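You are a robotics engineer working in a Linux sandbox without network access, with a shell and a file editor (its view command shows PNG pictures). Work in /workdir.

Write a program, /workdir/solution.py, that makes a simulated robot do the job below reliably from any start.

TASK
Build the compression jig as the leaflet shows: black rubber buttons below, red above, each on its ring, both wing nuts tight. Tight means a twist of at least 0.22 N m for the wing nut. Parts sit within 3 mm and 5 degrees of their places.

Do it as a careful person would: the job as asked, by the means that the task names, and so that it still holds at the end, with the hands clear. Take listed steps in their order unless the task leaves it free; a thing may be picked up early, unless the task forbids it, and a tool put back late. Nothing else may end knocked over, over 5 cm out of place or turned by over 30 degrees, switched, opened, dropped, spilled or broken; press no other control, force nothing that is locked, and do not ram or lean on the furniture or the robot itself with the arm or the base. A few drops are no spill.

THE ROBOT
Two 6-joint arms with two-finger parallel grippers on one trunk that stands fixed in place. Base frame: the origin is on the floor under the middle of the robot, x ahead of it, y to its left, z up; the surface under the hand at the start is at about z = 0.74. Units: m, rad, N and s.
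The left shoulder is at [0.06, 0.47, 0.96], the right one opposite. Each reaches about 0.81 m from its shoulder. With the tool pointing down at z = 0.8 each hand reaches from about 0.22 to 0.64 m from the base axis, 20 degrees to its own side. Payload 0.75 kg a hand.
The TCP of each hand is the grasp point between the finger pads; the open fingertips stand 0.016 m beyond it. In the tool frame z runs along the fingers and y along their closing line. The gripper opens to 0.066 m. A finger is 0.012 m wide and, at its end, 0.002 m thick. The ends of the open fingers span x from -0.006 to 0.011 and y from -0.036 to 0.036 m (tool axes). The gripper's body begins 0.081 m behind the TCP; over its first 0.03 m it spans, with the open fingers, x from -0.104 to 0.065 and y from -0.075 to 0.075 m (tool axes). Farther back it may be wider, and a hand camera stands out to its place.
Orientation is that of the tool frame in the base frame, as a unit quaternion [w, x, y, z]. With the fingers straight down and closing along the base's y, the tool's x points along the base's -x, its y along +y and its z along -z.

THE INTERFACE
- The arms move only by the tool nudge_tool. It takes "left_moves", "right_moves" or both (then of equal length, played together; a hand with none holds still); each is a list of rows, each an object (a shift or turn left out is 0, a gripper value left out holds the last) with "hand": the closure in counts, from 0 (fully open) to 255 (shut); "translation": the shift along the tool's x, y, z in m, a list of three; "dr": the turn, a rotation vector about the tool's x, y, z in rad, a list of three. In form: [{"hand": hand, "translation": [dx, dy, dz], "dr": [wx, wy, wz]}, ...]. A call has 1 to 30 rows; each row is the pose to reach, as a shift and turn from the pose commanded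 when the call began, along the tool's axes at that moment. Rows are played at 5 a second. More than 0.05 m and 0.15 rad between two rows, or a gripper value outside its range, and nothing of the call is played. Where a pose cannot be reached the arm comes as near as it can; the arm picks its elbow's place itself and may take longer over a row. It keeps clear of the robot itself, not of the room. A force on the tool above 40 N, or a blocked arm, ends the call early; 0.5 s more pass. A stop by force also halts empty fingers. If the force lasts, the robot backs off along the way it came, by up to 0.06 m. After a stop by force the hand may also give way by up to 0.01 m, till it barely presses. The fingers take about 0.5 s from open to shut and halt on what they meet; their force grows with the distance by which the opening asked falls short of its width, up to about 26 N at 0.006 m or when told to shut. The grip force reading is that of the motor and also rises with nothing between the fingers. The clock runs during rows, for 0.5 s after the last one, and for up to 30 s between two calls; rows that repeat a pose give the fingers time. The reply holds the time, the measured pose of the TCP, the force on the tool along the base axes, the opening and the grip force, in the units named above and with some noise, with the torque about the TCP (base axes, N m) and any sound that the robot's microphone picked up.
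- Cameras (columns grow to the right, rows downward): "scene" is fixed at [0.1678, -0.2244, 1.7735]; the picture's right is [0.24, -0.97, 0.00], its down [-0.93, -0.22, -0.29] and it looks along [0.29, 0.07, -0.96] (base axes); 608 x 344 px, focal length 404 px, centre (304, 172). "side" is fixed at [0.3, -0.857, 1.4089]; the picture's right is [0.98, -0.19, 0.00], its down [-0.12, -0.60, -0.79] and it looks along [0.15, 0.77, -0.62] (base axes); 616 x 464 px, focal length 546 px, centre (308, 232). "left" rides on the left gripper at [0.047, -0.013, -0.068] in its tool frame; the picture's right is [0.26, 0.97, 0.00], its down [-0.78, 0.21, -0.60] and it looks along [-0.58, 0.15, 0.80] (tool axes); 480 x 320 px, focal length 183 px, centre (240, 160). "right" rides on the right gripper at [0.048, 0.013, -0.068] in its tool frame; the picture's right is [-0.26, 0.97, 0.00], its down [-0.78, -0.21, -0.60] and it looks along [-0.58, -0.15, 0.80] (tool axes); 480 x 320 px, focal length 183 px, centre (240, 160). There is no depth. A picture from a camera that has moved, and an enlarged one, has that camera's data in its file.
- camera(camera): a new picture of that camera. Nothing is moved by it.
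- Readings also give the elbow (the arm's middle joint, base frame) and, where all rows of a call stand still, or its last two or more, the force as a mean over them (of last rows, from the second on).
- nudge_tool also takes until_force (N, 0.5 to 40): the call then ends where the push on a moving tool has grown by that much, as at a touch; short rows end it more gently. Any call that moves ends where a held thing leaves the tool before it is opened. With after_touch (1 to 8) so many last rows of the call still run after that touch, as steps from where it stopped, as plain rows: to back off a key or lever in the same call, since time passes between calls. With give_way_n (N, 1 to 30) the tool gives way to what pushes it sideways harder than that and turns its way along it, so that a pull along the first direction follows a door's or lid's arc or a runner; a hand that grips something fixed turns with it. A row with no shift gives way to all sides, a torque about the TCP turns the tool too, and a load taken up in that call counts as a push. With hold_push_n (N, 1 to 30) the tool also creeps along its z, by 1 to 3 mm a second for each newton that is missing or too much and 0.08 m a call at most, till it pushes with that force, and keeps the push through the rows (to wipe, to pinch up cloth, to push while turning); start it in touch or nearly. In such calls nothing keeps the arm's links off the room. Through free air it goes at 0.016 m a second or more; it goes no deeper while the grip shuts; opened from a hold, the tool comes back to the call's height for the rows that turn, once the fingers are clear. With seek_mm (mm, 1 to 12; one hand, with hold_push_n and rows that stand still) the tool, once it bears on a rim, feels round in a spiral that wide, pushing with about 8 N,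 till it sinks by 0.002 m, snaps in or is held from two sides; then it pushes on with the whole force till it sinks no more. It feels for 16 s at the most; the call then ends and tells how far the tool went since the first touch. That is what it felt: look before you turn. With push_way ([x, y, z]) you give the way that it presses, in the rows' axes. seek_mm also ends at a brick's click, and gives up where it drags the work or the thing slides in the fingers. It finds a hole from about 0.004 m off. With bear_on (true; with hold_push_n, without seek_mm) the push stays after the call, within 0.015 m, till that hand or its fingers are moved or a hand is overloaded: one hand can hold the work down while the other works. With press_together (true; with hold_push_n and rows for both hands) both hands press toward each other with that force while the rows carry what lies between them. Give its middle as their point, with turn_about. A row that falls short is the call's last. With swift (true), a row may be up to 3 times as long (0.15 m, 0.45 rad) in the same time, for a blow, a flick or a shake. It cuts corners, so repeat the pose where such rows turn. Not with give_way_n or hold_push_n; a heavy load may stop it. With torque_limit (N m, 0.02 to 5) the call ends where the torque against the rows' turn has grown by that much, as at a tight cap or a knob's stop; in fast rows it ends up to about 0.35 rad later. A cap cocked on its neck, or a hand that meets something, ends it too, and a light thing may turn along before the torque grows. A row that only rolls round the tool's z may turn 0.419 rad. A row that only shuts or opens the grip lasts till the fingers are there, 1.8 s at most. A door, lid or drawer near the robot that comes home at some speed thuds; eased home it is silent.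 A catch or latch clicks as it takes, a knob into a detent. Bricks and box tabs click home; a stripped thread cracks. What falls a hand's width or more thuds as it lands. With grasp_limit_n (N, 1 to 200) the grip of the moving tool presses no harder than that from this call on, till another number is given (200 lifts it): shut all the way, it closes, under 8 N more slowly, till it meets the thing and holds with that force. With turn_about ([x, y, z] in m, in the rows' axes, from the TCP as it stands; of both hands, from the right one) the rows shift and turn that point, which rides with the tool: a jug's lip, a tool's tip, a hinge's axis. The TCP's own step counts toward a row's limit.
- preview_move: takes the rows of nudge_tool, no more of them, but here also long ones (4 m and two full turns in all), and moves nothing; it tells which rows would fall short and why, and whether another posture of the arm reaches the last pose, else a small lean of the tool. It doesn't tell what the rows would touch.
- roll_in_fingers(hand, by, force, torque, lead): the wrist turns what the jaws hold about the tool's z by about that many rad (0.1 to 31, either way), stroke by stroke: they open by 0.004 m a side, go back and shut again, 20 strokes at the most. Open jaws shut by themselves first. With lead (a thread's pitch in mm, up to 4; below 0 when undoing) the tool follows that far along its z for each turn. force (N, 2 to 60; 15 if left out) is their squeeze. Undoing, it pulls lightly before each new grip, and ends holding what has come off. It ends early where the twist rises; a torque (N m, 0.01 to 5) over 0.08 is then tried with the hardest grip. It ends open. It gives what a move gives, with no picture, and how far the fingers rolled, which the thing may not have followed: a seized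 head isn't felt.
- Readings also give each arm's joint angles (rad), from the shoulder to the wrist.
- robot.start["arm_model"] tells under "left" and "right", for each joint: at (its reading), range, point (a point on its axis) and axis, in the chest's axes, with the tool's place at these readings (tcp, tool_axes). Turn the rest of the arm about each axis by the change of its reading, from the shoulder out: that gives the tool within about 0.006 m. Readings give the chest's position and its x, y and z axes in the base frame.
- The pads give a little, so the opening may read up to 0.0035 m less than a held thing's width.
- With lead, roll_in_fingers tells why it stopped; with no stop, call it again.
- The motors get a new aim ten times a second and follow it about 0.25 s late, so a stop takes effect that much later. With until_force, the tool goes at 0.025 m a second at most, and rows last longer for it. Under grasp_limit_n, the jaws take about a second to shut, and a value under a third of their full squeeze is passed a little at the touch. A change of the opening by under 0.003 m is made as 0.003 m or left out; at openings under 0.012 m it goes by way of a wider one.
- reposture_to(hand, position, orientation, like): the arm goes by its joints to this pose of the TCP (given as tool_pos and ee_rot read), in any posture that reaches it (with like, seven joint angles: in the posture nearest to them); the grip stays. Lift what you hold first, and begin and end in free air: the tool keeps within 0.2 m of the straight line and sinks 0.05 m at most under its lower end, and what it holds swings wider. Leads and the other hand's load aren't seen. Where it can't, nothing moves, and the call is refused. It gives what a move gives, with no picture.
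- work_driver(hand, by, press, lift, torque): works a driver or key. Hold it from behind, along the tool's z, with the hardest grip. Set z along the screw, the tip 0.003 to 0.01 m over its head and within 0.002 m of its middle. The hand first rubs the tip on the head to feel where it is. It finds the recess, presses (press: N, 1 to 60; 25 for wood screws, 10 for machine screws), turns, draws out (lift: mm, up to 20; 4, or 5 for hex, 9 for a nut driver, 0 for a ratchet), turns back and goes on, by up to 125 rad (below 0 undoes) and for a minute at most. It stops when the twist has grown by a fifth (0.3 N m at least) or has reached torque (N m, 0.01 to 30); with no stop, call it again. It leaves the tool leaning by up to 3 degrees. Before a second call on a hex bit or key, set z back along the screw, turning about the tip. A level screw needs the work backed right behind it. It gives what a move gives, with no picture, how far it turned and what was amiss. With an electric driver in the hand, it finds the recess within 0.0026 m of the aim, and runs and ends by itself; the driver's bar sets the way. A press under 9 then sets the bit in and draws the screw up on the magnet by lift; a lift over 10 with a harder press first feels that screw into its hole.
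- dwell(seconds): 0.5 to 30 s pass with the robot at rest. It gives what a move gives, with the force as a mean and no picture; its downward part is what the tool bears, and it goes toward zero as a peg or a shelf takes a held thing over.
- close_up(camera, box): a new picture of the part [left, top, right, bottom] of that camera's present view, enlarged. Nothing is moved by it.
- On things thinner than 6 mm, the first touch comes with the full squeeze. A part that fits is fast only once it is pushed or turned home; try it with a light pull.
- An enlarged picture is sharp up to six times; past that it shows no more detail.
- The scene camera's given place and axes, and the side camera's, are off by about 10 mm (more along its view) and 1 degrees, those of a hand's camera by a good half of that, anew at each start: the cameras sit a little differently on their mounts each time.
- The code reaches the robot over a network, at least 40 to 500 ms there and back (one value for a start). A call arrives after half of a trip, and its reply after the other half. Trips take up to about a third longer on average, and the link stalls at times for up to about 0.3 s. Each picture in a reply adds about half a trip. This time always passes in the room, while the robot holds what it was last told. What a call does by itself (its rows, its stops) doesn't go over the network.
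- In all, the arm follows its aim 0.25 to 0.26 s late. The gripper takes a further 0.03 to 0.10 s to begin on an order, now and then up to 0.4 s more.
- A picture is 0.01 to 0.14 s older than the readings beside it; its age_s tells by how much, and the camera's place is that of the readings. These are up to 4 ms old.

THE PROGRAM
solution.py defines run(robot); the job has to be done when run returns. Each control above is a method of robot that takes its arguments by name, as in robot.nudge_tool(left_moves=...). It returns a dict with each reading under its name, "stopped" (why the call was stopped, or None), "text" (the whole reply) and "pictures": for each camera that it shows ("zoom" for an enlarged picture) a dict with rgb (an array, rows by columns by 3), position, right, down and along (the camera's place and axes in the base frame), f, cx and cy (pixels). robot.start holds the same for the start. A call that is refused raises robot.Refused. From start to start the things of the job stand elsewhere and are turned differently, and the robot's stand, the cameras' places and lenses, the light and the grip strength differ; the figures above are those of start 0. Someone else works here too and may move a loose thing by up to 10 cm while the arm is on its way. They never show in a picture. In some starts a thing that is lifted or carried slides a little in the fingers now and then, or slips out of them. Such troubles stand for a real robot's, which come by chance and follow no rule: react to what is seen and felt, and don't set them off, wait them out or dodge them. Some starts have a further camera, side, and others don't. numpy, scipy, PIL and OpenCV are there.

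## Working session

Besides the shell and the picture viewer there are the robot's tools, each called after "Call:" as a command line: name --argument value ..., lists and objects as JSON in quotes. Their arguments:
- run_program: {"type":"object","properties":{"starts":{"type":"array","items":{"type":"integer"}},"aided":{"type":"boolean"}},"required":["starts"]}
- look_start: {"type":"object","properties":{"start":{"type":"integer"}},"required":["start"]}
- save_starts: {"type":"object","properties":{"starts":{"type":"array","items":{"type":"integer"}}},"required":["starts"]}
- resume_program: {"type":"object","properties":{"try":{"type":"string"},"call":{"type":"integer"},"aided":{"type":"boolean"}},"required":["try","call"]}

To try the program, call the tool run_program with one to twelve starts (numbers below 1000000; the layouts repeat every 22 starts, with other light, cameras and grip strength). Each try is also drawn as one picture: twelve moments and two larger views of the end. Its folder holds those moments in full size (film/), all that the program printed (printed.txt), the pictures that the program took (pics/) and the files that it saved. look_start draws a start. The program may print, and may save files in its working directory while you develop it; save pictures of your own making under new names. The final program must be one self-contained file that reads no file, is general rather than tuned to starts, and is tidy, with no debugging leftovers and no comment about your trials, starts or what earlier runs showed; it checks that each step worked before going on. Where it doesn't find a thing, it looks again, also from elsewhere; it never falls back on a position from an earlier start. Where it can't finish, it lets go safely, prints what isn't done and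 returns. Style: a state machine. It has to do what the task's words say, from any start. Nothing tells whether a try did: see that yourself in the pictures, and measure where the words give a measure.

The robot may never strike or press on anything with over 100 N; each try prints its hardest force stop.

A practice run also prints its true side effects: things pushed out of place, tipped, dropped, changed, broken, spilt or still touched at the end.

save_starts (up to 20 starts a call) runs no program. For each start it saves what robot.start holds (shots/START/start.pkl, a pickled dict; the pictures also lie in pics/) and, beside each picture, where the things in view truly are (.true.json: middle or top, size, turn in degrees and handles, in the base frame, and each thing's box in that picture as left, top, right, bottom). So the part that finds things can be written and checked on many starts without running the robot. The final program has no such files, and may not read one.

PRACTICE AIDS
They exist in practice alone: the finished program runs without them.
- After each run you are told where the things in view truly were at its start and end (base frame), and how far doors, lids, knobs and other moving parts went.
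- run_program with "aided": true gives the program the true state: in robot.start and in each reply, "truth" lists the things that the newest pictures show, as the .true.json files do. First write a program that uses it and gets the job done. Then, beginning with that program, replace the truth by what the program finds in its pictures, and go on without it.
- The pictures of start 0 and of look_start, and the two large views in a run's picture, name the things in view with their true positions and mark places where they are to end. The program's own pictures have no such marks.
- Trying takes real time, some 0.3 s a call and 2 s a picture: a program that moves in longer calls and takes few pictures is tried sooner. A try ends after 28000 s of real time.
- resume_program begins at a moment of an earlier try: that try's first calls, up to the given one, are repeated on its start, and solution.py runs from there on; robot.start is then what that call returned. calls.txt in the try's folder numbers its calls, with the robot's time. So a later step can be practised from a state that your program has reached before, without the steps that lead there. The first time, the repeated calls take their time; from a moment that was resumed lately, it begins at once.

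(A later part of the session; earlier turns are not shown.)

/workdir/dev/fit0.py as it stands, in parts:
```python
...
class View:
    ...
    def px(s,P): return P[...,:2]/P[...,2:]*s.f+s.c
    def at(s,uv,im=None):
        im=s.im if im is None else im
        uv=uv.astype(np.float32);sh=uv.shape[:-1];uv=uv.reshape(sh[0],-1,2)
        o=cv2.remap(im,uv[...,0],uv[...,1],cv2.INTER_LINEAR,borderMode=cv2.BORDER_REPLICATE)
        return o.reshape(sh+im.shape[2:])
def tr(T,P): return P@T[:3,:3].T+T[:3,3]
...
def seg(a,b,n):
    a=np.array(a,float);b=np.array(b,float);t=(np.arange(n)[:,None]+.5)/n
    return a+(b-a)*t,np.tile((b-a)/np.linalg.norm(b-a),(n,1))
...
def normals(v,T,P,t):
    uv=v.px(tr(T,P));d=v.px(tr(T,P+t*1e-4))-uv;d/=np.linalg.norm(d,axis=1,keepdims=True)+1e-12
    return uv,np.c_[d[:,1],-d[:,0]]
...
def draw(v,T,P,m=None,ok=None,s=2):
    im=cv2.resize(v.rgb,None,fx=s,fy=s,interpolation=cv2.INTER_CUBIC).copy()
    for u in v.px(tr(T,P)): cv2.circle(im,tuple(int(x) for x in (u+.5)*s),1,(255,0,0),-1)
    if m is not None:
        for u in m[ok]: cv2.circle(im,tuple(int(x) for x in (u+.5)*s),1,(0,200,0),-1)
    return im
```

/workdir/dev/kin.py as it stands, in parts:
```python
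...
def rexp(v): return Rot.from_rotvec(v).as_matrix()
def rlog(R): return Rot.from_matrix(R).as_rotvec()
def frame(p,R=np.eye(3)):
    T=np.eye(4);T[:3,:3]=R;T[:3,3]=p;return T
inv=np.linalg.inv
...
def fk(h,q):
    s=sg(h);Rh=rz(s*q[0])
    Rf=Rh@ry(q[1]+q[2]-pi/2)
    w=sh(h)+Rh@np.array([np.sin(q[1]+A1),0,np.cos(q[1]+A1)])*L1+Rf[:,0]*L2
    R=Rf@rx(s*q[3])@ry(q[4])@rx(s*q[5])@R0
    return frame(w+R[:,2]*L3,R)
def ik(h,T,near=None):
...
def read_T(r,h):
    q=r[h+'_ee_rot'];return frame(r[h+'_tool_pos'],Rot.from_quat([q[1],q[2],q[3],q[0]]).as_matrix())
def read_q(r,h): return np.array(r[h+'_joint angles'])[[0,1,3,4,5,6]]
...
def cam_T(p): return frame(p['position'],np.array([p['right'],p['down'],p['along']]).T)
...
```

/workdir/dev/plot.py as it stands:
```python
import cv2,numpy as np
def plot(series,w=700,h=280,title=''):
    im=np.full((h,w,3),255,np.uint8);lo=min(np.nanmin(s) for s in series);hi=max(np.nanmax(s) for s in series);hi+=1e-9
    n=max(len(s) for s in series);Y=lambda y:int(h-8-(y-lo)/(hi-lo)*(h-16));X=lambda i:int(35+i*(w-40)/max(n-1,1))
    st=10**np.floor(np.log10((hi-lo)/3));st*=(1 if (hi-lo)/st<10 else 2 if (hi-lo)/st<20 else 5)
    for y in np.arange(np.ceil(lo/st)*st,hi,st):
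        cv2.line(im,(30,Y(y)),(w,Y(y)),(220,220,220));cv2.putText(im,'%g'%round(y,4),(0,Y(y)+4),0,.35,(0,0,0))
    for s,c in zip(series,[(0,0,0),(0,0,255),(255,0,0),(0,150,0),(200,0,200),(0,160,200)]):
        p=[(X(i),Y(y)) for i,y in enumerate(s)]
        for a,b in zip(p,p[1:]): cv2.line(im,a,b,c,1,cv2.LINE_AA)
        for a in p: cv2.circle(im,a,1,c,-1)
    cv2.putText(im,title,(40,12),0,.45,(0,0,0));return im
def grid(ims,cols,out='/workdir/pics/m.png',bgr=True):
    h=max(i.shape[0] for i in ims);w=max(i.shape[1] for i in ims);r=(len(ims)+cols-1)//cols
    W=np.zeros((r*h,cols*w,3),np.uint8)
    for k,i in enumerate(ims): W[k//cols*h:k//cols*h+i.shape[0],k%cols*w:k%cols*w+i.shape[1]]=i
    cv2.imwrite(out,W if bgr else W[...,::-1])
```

View /workdir/pics/m.png

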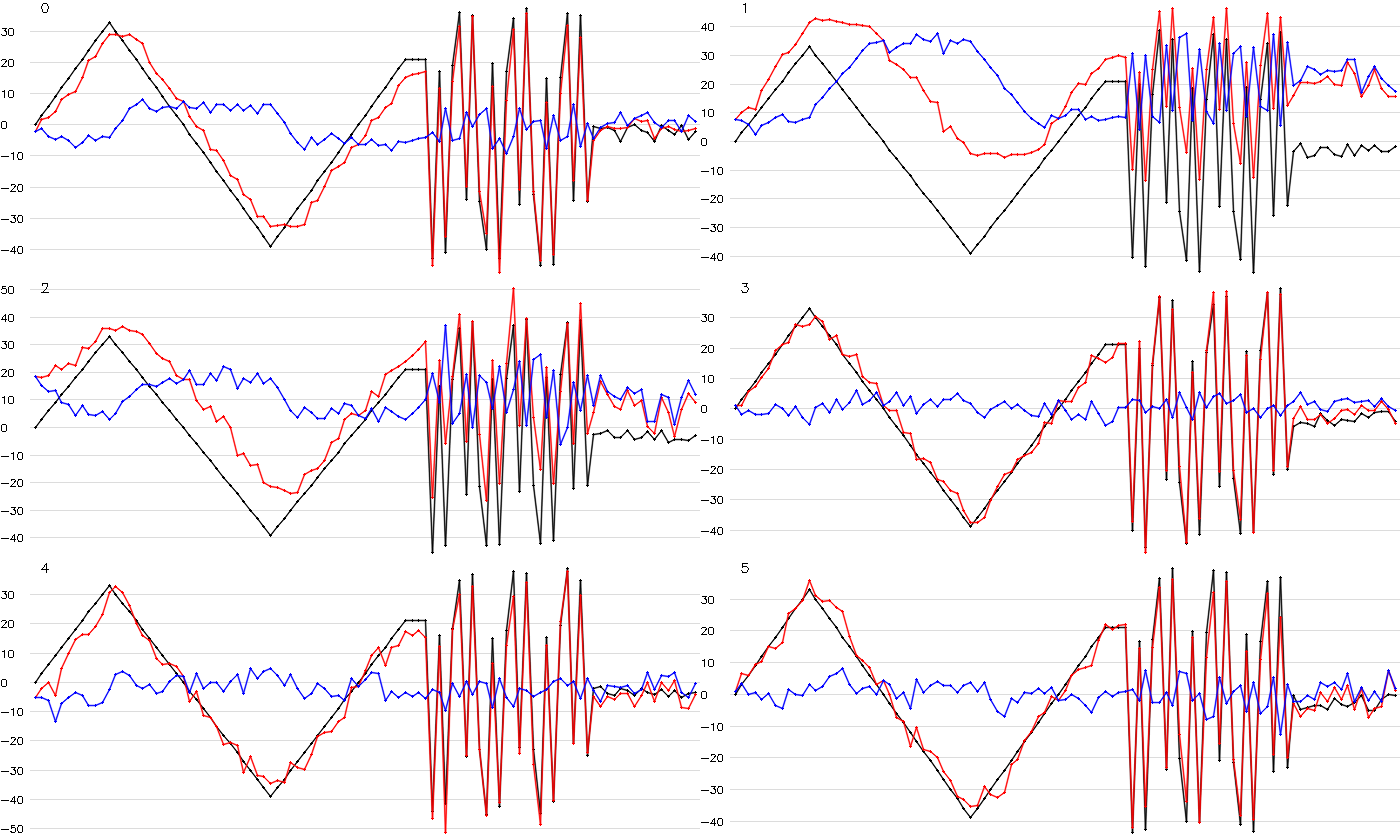

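```bash
cd /workdir/dev; cat > a4.py <<'E'
from kin import *
from plot import *
np.set_printoptions(precision=2,suppress=True,linewidth=160)
log,pics=pickle.load(open('/workdir/runs/007_start5/log.pkl','rb'))
D=np.array([np.r_[read_T(r,'right')[:3,3]-fk('right',c)[:3,3],rlog(read_T(r,'right')[:3,:3]@fk('right',c)[:3,:3].T)] for t,c,r in log])*1e3
for tag in('app1','app-1','dith'):
    i=[k for k,l in enumerate(log) if l[0]==tag];print(tag,D[i].mean(0),D[i].std(0))
Q=np.array([ik('right',read_T(r,'right')) for t,c,r in log]);Qr=np.array([read_q(r,'right') for t,c,r in log]);C=np.array([c for t,c,r in log])
print((Q-Qr).mean(0)*1e3,(Q-Qr).std(0)*1e3)
for k in range(20,36): print(D[k],(Qr-C)[k]*1e3,log[k][2]['right_wrist_force'])
for k in range(55,59): print(D[k],(Qr-C)[k]*1e3)
print([(h,c,r[h+'_grip_width']) for h,c,r,p in pics])
grid([p[1]['rgb'] for h,c,r,p in pics[5:]]+[pics[2][3][1]['rgb']],3,bgr=False)
E
python3 a4.py
```

```text
app1 [ 1.72 -3.1  -5.14 -6.37  5.78 -2.24] [0.95 0.82 0.75 0.67 2.55 2.16]
app-1 [ -6.93  -3.32 -23.5  -34.47  41.32  -1.13] [0.85 0.97 0.65 1.28 2.09 2.61]
dith [ -3.64  -2.43 -14.61 -21.32  24.47  -0.78] [1.06 1.02 1.53 2.79 2.74 2.15]
[ 0.05 -2.21  2.05 -0.46 -0.75  1.19] [0.7  0.83 1.17 1.   1.37 1.26]
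[ -8.02  -3.21 -21.66 -35.11  38.81   2.63] [ 4.69 36.82 15.39  3.    1.2  -0.31] [-2.1, -0.6, -4.7]
[ -8.06  -2.79 -21.49 -33.45  41.19   3.72] [ 4.69 35.82 14.39  6.    1.2  -0.31] [1.4, 3.7, -3.6]
[ -8.48  -2.86 -22.34 -37.73  39.55   2.88] [ 7.69 37.82 15.39 -0.    2.2   2.69] [1.3, 2.5, -4.6]
[ -7.6   -2.8  -21.3  -31.99  35.99   2.  ] [ 5.69 33.82 18.39  3.   -2.8  -0.31] [3.7, 4.6, -4.9]
[ -7.81  -2.42 -20.88 -32.21  40.45   5.15] [ 4.69 36.82 13.39  6.    5.2  -2.31] [-1.8, -1.7, -5.0]
[ -7.11  -1.63 -21.69 -32.38  34.94   6.29] [ 7.69 35.82 14.39  1.   -0.8   0.69] [2.3, 4.4, -4.1]
[ -7.5   -3.31 -22.91 -34.51  41.44   7.46] [ 3.69 36.82 15.39  4.    0.2  -3.31] [-0.8, 0.2, -4.6]
[ -7.19  -2.67 -23.75 -38.48  38.     2.54] [ 6.69 38.82 16.39  0.    0.2   1.69] [1.2, 1.5, -5.1]
[ -8.06  -2.62 -24.5  -36.55  40.54   5.76] [ 6.69 39.82 16.39  1.   -0.8  -0.31] [-0.4, 0.5, -5.4]
[ -7.83  -3.24 -23.98 -36.38  43.19   0.97] [ 3.69 37.82 17.39  4.    2.2   2.69] [0.3, -0.2, -5.4]
[ -6.98  -1.84 -23.27 -36.28  39.8    2.11] [ 6.69 40.82 11.39  2.    4.2   1.69] [1.1, 3.0, -4.0]
[ -6.13  -1.62 -20.89 -28.07  34.48   1.49] [ 4.69 32.82 14.39  5.   -1.8  -0.31] [4.2, 4.6, -3.3]
[ -7.67  -2.09 -23.02 -35.91  43.11   2.56] [ 5.69 35.82 16.39  3.    3.2   0.69] [0.5, 1.0, -4.9]
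[ -7.19  -2.73 -23.57 -33.6   43.83   1.88] [ 3.69 35.82 17.39  6.    2.2  -1.31] [-0.2, -0.2, -5.8]
[ -7.4   -1.65 -23.33 -35.32  42.52   3.  ] [ 6.69 38.82 13.39  3.    5.2   1.69] [0.3, 1.5, -3.8]
[ -7.61  -2.05 -23.52 -36.9   43.28   2.16] [ 6.69 37.82 14.39  1.    6.2   1.69] [1.0, 1.6, -5.6]
[ 2.25 -3.29 -4.61 -8.92  1.1  -5.07] [-6.31  9.82  1.39 -5.   -2.8  -1.31]
[ 1.45 -3.09 -5.51 -8.85  3.13 -3.11] [-4.31 10.82  3.39 -5.   -4.8  -1.31]
[-0.05 -2.99 -6.31 -8.89  9.09 -5.21] [-4.31 10.82  5.39  0.   -2.8  -1.31]
[-0.45 -3.09 -6.81 -8.89  9.09 -5.21] [-4.31 10.82  5.39  0.   -0.8  -1.31]
[('left', 0, 0.066), ('left', 60, 0.05), ('left', 110, 0.038), ('left', 150, 0.027), ('left', 190, 0.017), ('right', 0, 0.066), ('right', 60, 0.05), ('right', 110, 0.038), ('right', 150, 0.027), ('right', 190, 0.017)]
```

View /workdir/pics/m.png

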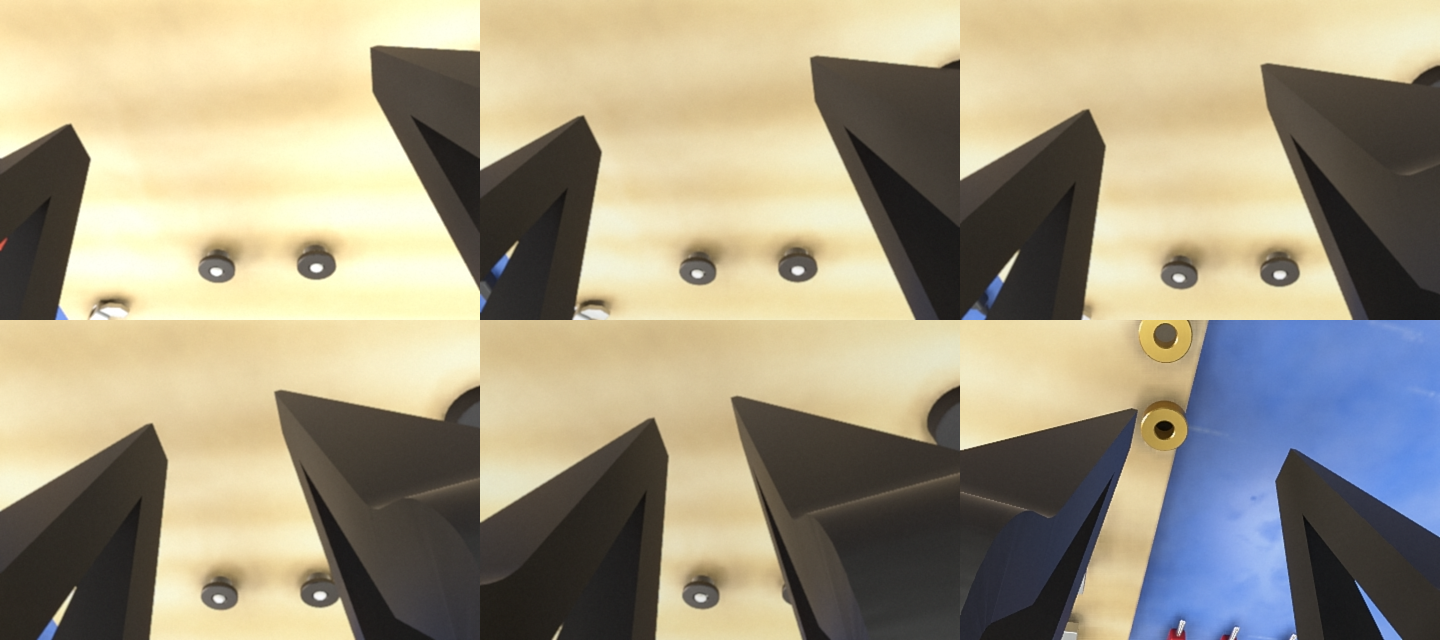

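```bash
cd /workdir/dev; cat > a5.py <<'E'
from fit0 import *
from plot import *
from scipy.optimize import least_squares
np.set_printoptions(precision=2,suppress=True,linewidth=160)
log,pics=pickle.load(open('/workdir/runs/007_start5/log.pkl','rb'))
M0={'left':np.array([[258.75,-775.18,-576.32,47.91],[965.95,207.89,154.05,-12.59],[.4,-596.56,802.57,-68.96],[0,0,0,1000]])/1e3,
'right':np.array([[-255.55,-775.77,-576.95,47.16],[966.79,-205.35,-152.12,12.82],[-.46,-596.67,802.49,-67.71],[0,0,0,1000]])/1e3}
X={'left':np.array([3.47,-5.47,-7.84,.21,.11,1.03]),'right':np.array([-3.53,.41,-1.42,.48,-1.22,-4.63])}
M={h:frame(X[h][:3]*.001,rexp(X[h][3:]*.01))@M0[h] for h in X}
for h,c,r,p in pics[:1]+pics[5:6]:
    print(h,(inv(read_T(r,h))@cam_T(p[0]))*1e3)
def back(h,uv,y):
    d=M[h][:3,:3]@np.array([(uv[0]-228.6)/418.3,(uv[1]-182.9)/418.3,1]);o=M[h][:3,3];return (o+d*(y-o[1])/d[1])*1e3
for uv,y in(((71,124),-.033),((90,159),-.033),((60,320),-.033),((372,47),.033),((373,92),.033),((480,287),.033)): print(back('right',uv,y))
ims=[]
for k in(0,5):
    im=pics[k][3][1]['rgb'];im=(255*(im/255.)**.5).astype(np.uint8);ims.append(cv2.resize(im,None,fx=1.6,fy=1.6,interpolation=cv2.INTER_CUBIC))
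for k in(2,7):
    im=pics[k][3][0]['rgb'];im=(255*(im/255.)**.5).astype(np.uint8);ims.append(cv2.resize(im,None,fx=1.6,fy=1.6,interpolation=cv2.INTER_CUBIC))
grid(ims,2,bgr=False)
E
python3 a5.py
```

```text
left [[ 257.81 -776.24 -575.34   47.54]
 [ 966.25  205.61  155.73  -12.89]
 [  -2.55 -595.94  802.92  -68.69]
 [   0.      0.      0.   1000.  ]]
right [[-255.25 -775.94 -576.93   46.81]
 [ 966.89 -205.04 -151.94   13.96]
 [  -0.57 -596.62  802.61  -67.46]
 [   0.      0.      0.   1000.  ]]
[  7.15 -33.    13.84]
[ -2.92 -33.    14.42]
[-13.58 -33.   -22.79]
[10.65 33.   14.07]
[ 1.02 33.   13.55]
[ -2.41  33.   -35.03]
```

View /workdir/pics/m.png

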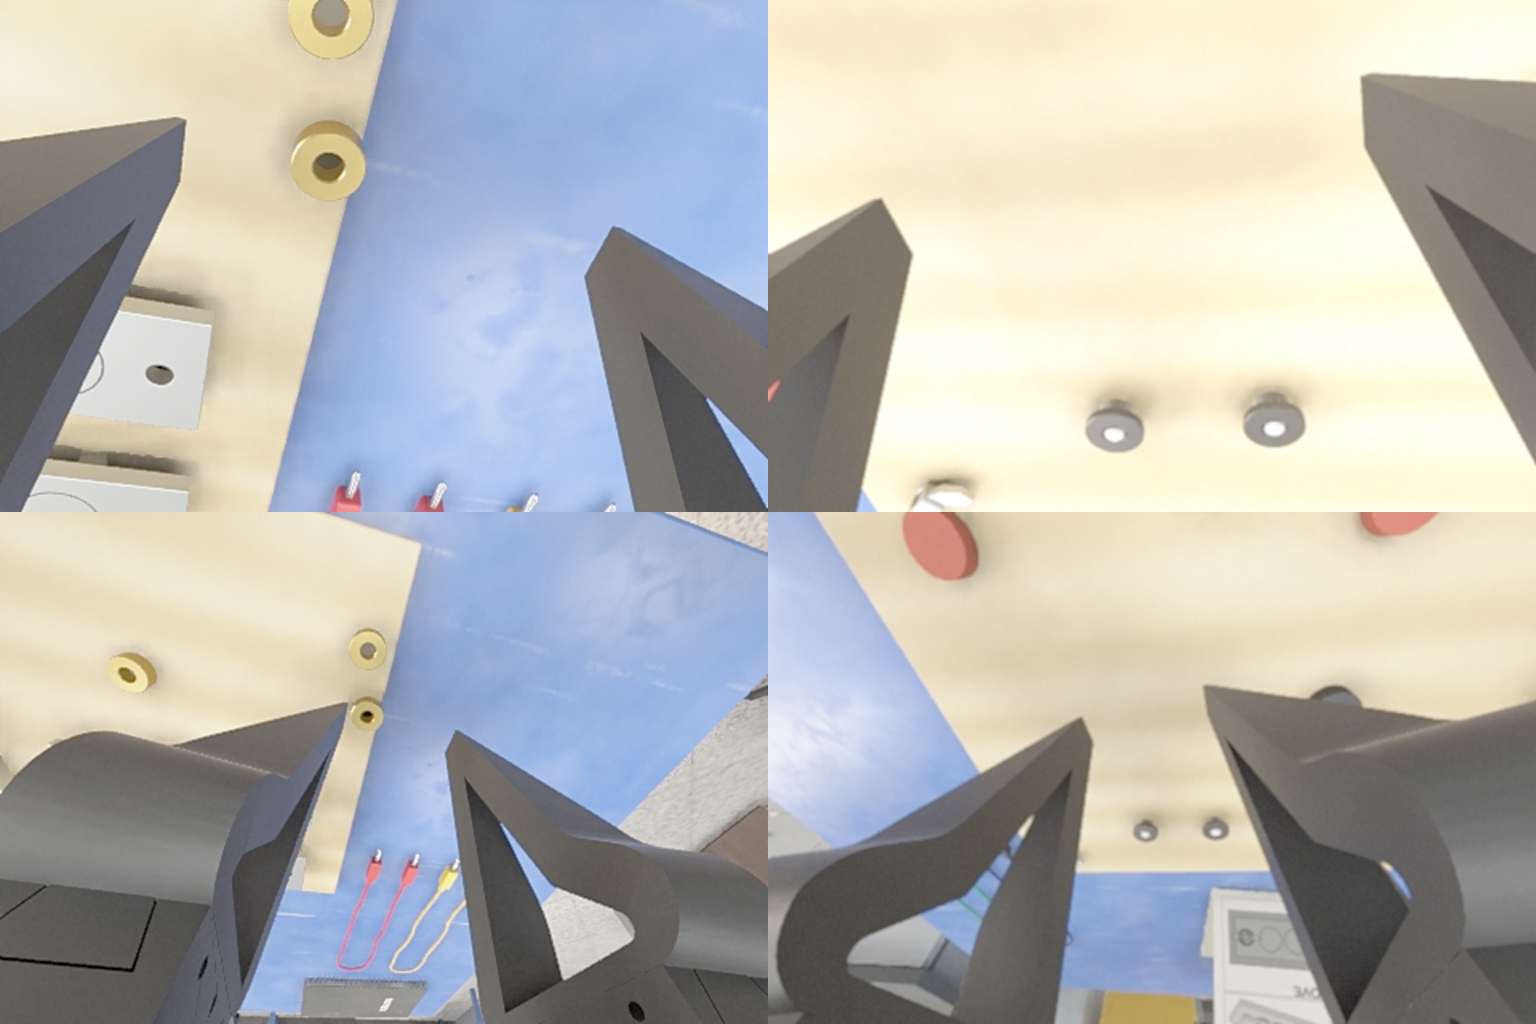

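```bash
cd /workdir/dev; cat > a6.py <<'E'
from fit0 import *
from plot import *
from scipy.optimize import least_squares
np.set_printoptions(precision=2,suppress=True,linewidth=160)
log,pics=pickle.load(open('/workdir/runs/007_start5/log.pkl','rb'))
M0={'left':np.array([[258.75,-775.18,-576.32,47.91],[965.95,207.89,154.05,-12.59],[.4,-596.56,802.57,-68.96],[0,0,0,1000]])/1e3,
'right':np.array([[-255.55,-775.77,-576.95,47.16],[966.79,-205.35,-152.12,12.82],[-.46,-596.67,802.49,-67.71],[0,0,0,1000]])/1e3}
for h in M0:
    U,_,V=np.linalg.svd(M0[h][:3,:3]);M0[h][:3,:3]=U@V
X={'left':np.array([3.47,-5.47,-7.84,.21,.11,1.03]),'right':np.array([-3.53,.41,-1.42,.48,-1.22,-4.63])}
def mount(h,x): return frame(x[:3]*.001,rexp(x[3:6]*.01))@M0[h]
def fingers(w,g):
    x1,x2,zt,dl,t,a1,b1,a2,b2=g[:5].tolist()+g[5:].tolist();P=[];Tn=[]
    for s in(-1,1):
        y=w/2+dl*.001
        A=np.array([x1*.001,y,zt*.001]);B=np.array([x2*.001,y,zt*.001]);C=B+[0,t*.001,0]
        for a,b,n in((A+np.array([a1,b1,-1])*.05,A,30),(A,B,10),(B,C,3),(C,C+np.array([a2,b2,-1])*.034,24)):
            p,tn=seg(a*[1,s,1],b*[1,s,1],n);P.append(p);Tn.append(tn*s)
    return np.vstack(P),np.vstack(Tn)
g=np.array([-1,9,14,0,1.5,-.19,0,.1,.45])
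obs=[(h,.066*(1-c/255),View(p[k])) for h,c,r,p in pics if c<=110 for k in(0,1)]
for o in obs:o[2].dark*=0
x={h:X[h].copy() for h in X};x['right'][5]+=5;
def mt(v,T,P,t,R):
    uv,n=normals(v,T,P,t);o=np.arange(-R,R+.1,.5);L=cv2.GaussianBlur(v.rgb.astype(np.float32).max(2),(0,0),.6)
    pts=uv[:,None]+n[:,None]*o[:,None];r=abs(v.at(pts+n[:,None]*.7,L)-v.at(pts-n[:,None]*.7,L))
    k=r.argmax(1);i=np.arange(len(k));w=np.maximum(r-.4*r[i,k][:,None],0)*(abs(o-o[k][:,None])<=2)
    ok=(k>0)&(k<len(o)-1)&(r[i,k]>15)&(uv[:,0]>3)&(uv[:,0]<476)&(uv[:,1]>3)&(uv[:,1]<316)
    return uv+n*((w*o).sum(1)/(w.sum(1)+1e-9))[:,None],n,ok
z=np.r_[g,x['left'],x['right']]
for R in(25,20,14,10,6,4,3,3):
    xs=lambda z,h:z[9:15] if h=='left' else z[15:21]
    ms=[mt(v,inv(mount(h,xs(z,h))),*fingers(w,z[:9]),R*v.f/418+1) for h,w,v in obs]
    def res(z):
        out=[]
        for (h,w,v),(m,n,ok) in zip(obs,ms):
            out.append(((v.px(tr(inv(mount(h,xs(z,h))),fingers(w,z[:9])[0]))-m)*n).sum(1)[ok])
        for h in X:
            D=mount(h,xs(z,h))@inv(mount(h,X[h]));out.append(np.r_[D[:3,3]*1e3*.5,rlog(D[:3,:3])[:2]*100*1])
        return np.concatenate(out)
    s=least_squares(res,z,loss='soft_l1',f_scale=R/8);z=s.x;print(R,np.median(abs(s.fun)),z[:5],np.round(z[5:9]*1e3))
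print(z[9:15],z[15:],s.fun[-10:]*2)
ims=[draw(v,inv(mount(h,xs(z,h))),fingers(w,z[:9])[0],m,ok,1.5) for (h,w,v),(m,n,ok) in zip(obs,ms)]
grid([ims[1],ims[4],ims[7],ims[11]],2,bgr=False)
E
python3 a6.py
```

```text
25 0.3706331109730252 [-1.32  8.62 14.54  0.23  1.76] [-353.   92.  179.  490.]
20 0.36940953276936106 [-1.28  8.67 14.49  0.22  1.67] [-384.  110.  183.  495.]
14 0.3571178434547935 [-1.5   8.53 14.81  0.32  1.66] [-372.  105.  187.  476.]
10 0.3450062384075388 [-1.5   8.51 14.85  0.34  1.68] [-371.  104.  189.  470.]
6 0.3222598023740779 [-1.55  8.48 14.92  0.38  1.66] [-367.  103.  190.  464.]
4 0.29533305256065895 [-1.6   8.44 15.    0.42  1.64] [-364.  101.  191.  462.]
3 0.2784315656191074 [-1.62  8.42 15.05  0.44  1.62] [-363.  101.  191.  461.]
3 0.2792304480480009 [-1.61  8.43 15.05  0.44  1.61] [-363.  101.  191.  462.]
[ 3.25 -5.84 -7.47  0.04  0.02 -0.3 ] [-3.39  0.27 -1.77  0.53 -0.89  0.6 ] [-0.16 -0.31  0.36 -0.35 -0.18  0.16  0.04 -0.36  0.06  0.63]
```

View /workdir/pics/m.png

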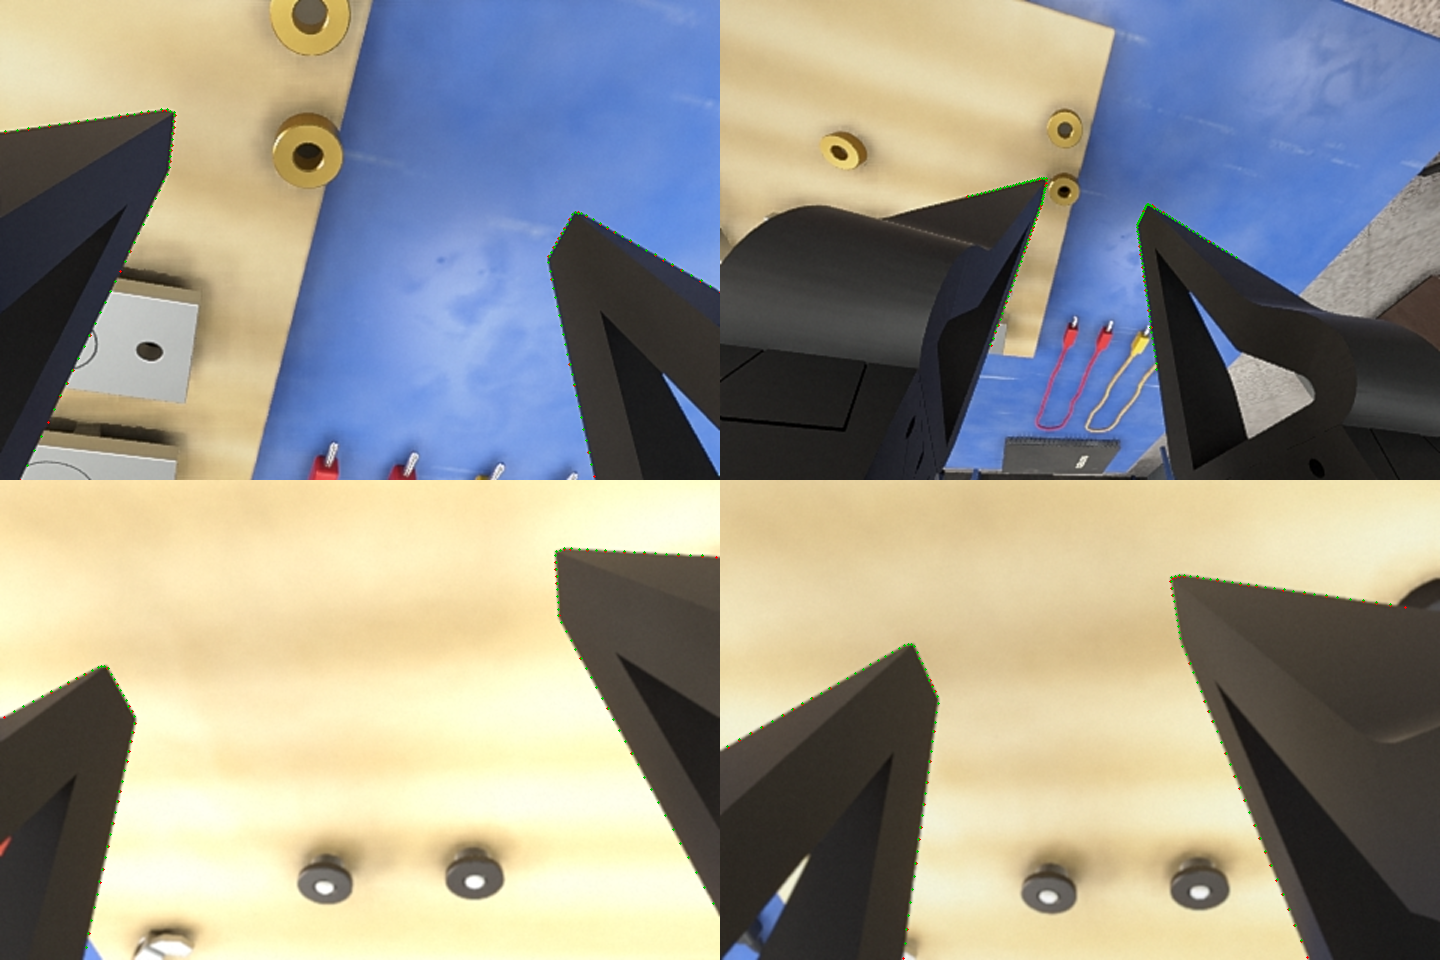

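```bash
cd /workdir
cd dev; cat > a7.py <<'E'
from fit0 import *
from plot import *
import json
from PIL import Image
np.set_printoptions(precision=2,suppress=True,linewidth=160)
for h in('left','right'):
    M=[]
    for s in range(20):
        st=pickle.load(open(f'../shots/{s}/start.pkl','rb'));m=inv(read_T(st,h))@cam_T(st['pictures'][h]);M.append(m[:3].ravel())
    print(np.mean(M,0).reshape(3,4)*1e3,np.std(M,0)*1e3)
    A=[]
    for s in range(20):
        st=pickle.load(open(f'../shots/{s}/start.pkl','rb'));m=st['arm_model'][h];p=np.array(m['point']);u=p[3]-p[1]
        A.append([np.linalg.norm(u),np.linalg.norm(p[5]-p[3]),np.linalg.norm(m['tcp']-p[5]),np.arctan2(np.hypot(*u[:2]),u[2])-m['at'][1]])
    print(np.mean(A,0)*1e3,np.std(A,0)*1e3)
log,pics=pickle.load(open('/workdir/runs/007_start5/log.pkl','rb'))
M0=np.array([[-255.55,-775.77,-576.95,47.16],[966.79,-205.35,-152.12,12.82],[-.46,-596.67,802.49,-67.71],[0,0,0,1000]])/1e3
M=frame(np.array([-3.39,.27,-1.77])*.001,rexp(np.array([.53,-.89,.6])*.01))@M0
def back(uv,w,extra=0):
    d=M[:3,:3]@np.array([(uv[0]-240)/183,(uv[1]-160)/183,1]);o=M[:3,3]
    # inner face of far finger: y=-(w/2+.1*(.015-z))
    t=(-(w/2+extra+.1*(.015-o[2]))-o[1])/(d[1]-.1*d[2]);return (o+d*t)*1e3
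for uv in((885,838),(830,850),(790,880),(777,930),(790,990),(820,1020),(960,1020),(1030,1020)):
    print(uv,back(((uv[0]-768)/1.6,(uv[1]-512)/1.6),.0375))
def load(f):
    p=json.load(open(f+'.json'));p={k:np.array(v) for k,v in p.items()};p['rgb']=np.array(Image.open(f+'.png').convert('RGB'));return p
lg=pickle.load(open('/workdir/runs/004_start0/log.pkl','rb'));T=read_T([r for t,r in lg if t=='shut'][0],'right')
v=View(load('/workdir/runs/004_start0/pics/061_zoom'));im=cv2.resize(v.rgb,None,fx=2,fy=2,interpolation=cv2.INTER_CUBIC);im=(255*(im/255.)**.6).astype(np.uint8)
uv=lambda P:v.px(tr(inv(v.T)@T,np.array(P)*.001))
sh_=np.array([283,376])-uv([[3.5,0,15]])[0]
for x in range(-120,81,20):
    a,b=((uv([[x,0,20],[x,0,-140]])+sh_)*2).astype(int);cv2.line(im,tuple(a),tuple(b),(255,0,0) if x==0 else (0,200,255),1)
for z in range(20,-141,-20):
    a,b=((uv([[-120,0,z],[80,0,z]])+sh_)*2).astype(int);cv2.line(im,tuple(a),tuple(b),(255,0,0) if z==0 else (0,200,255),1)
grid([im[300:850,300:1050]],1,bgr=False)
E
python3 a7.py
```

```text
[[ 256.3  -775.88 -576.51   47.57]
 [ 966.6   205.91  152.63  -12.59]
 [   0.29 -596.34  802.73  -68.48]] [1.23 0.58 0.72 0.25 0.31 1.14 0.99 0.22 0.84 0.72 0.54 0.23]
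[305.85 300.01 199.75 195.96] [0.02 0.04 0.02 0.12]
[[-256.32 -775.72 -576.7    47.36]
 [ 966.58 -205.63 -153.03   12.68]
 [   0.13 -596.66  802.49  -67.38]] [1.12 0.61 0.6  0.84 0.3  1.11 0.81 0.86 0.76 0.68 0.51 0.18]
[305.86 300.   199.75 195.96] [0.02 0.05 0.02 0.12]
(885, 838) [ 25.57 -24.85 -45.98]
(830, 850) [ 28.72 -25.25 -49.96]
(790, 880) [ 29.07 -25.6  -53.55]
(777, 930) [ 26.59 -25.94 -56.93]
(790, 990) [ 21.96 -26.26 -60.11]
(820, 1020) [ 17.72 -26.38 -61.33]
(960, 1020) [  0.32 -26.02 -57.74]
(1030, 1020) [-16.23 -25.68 -54.33]
```

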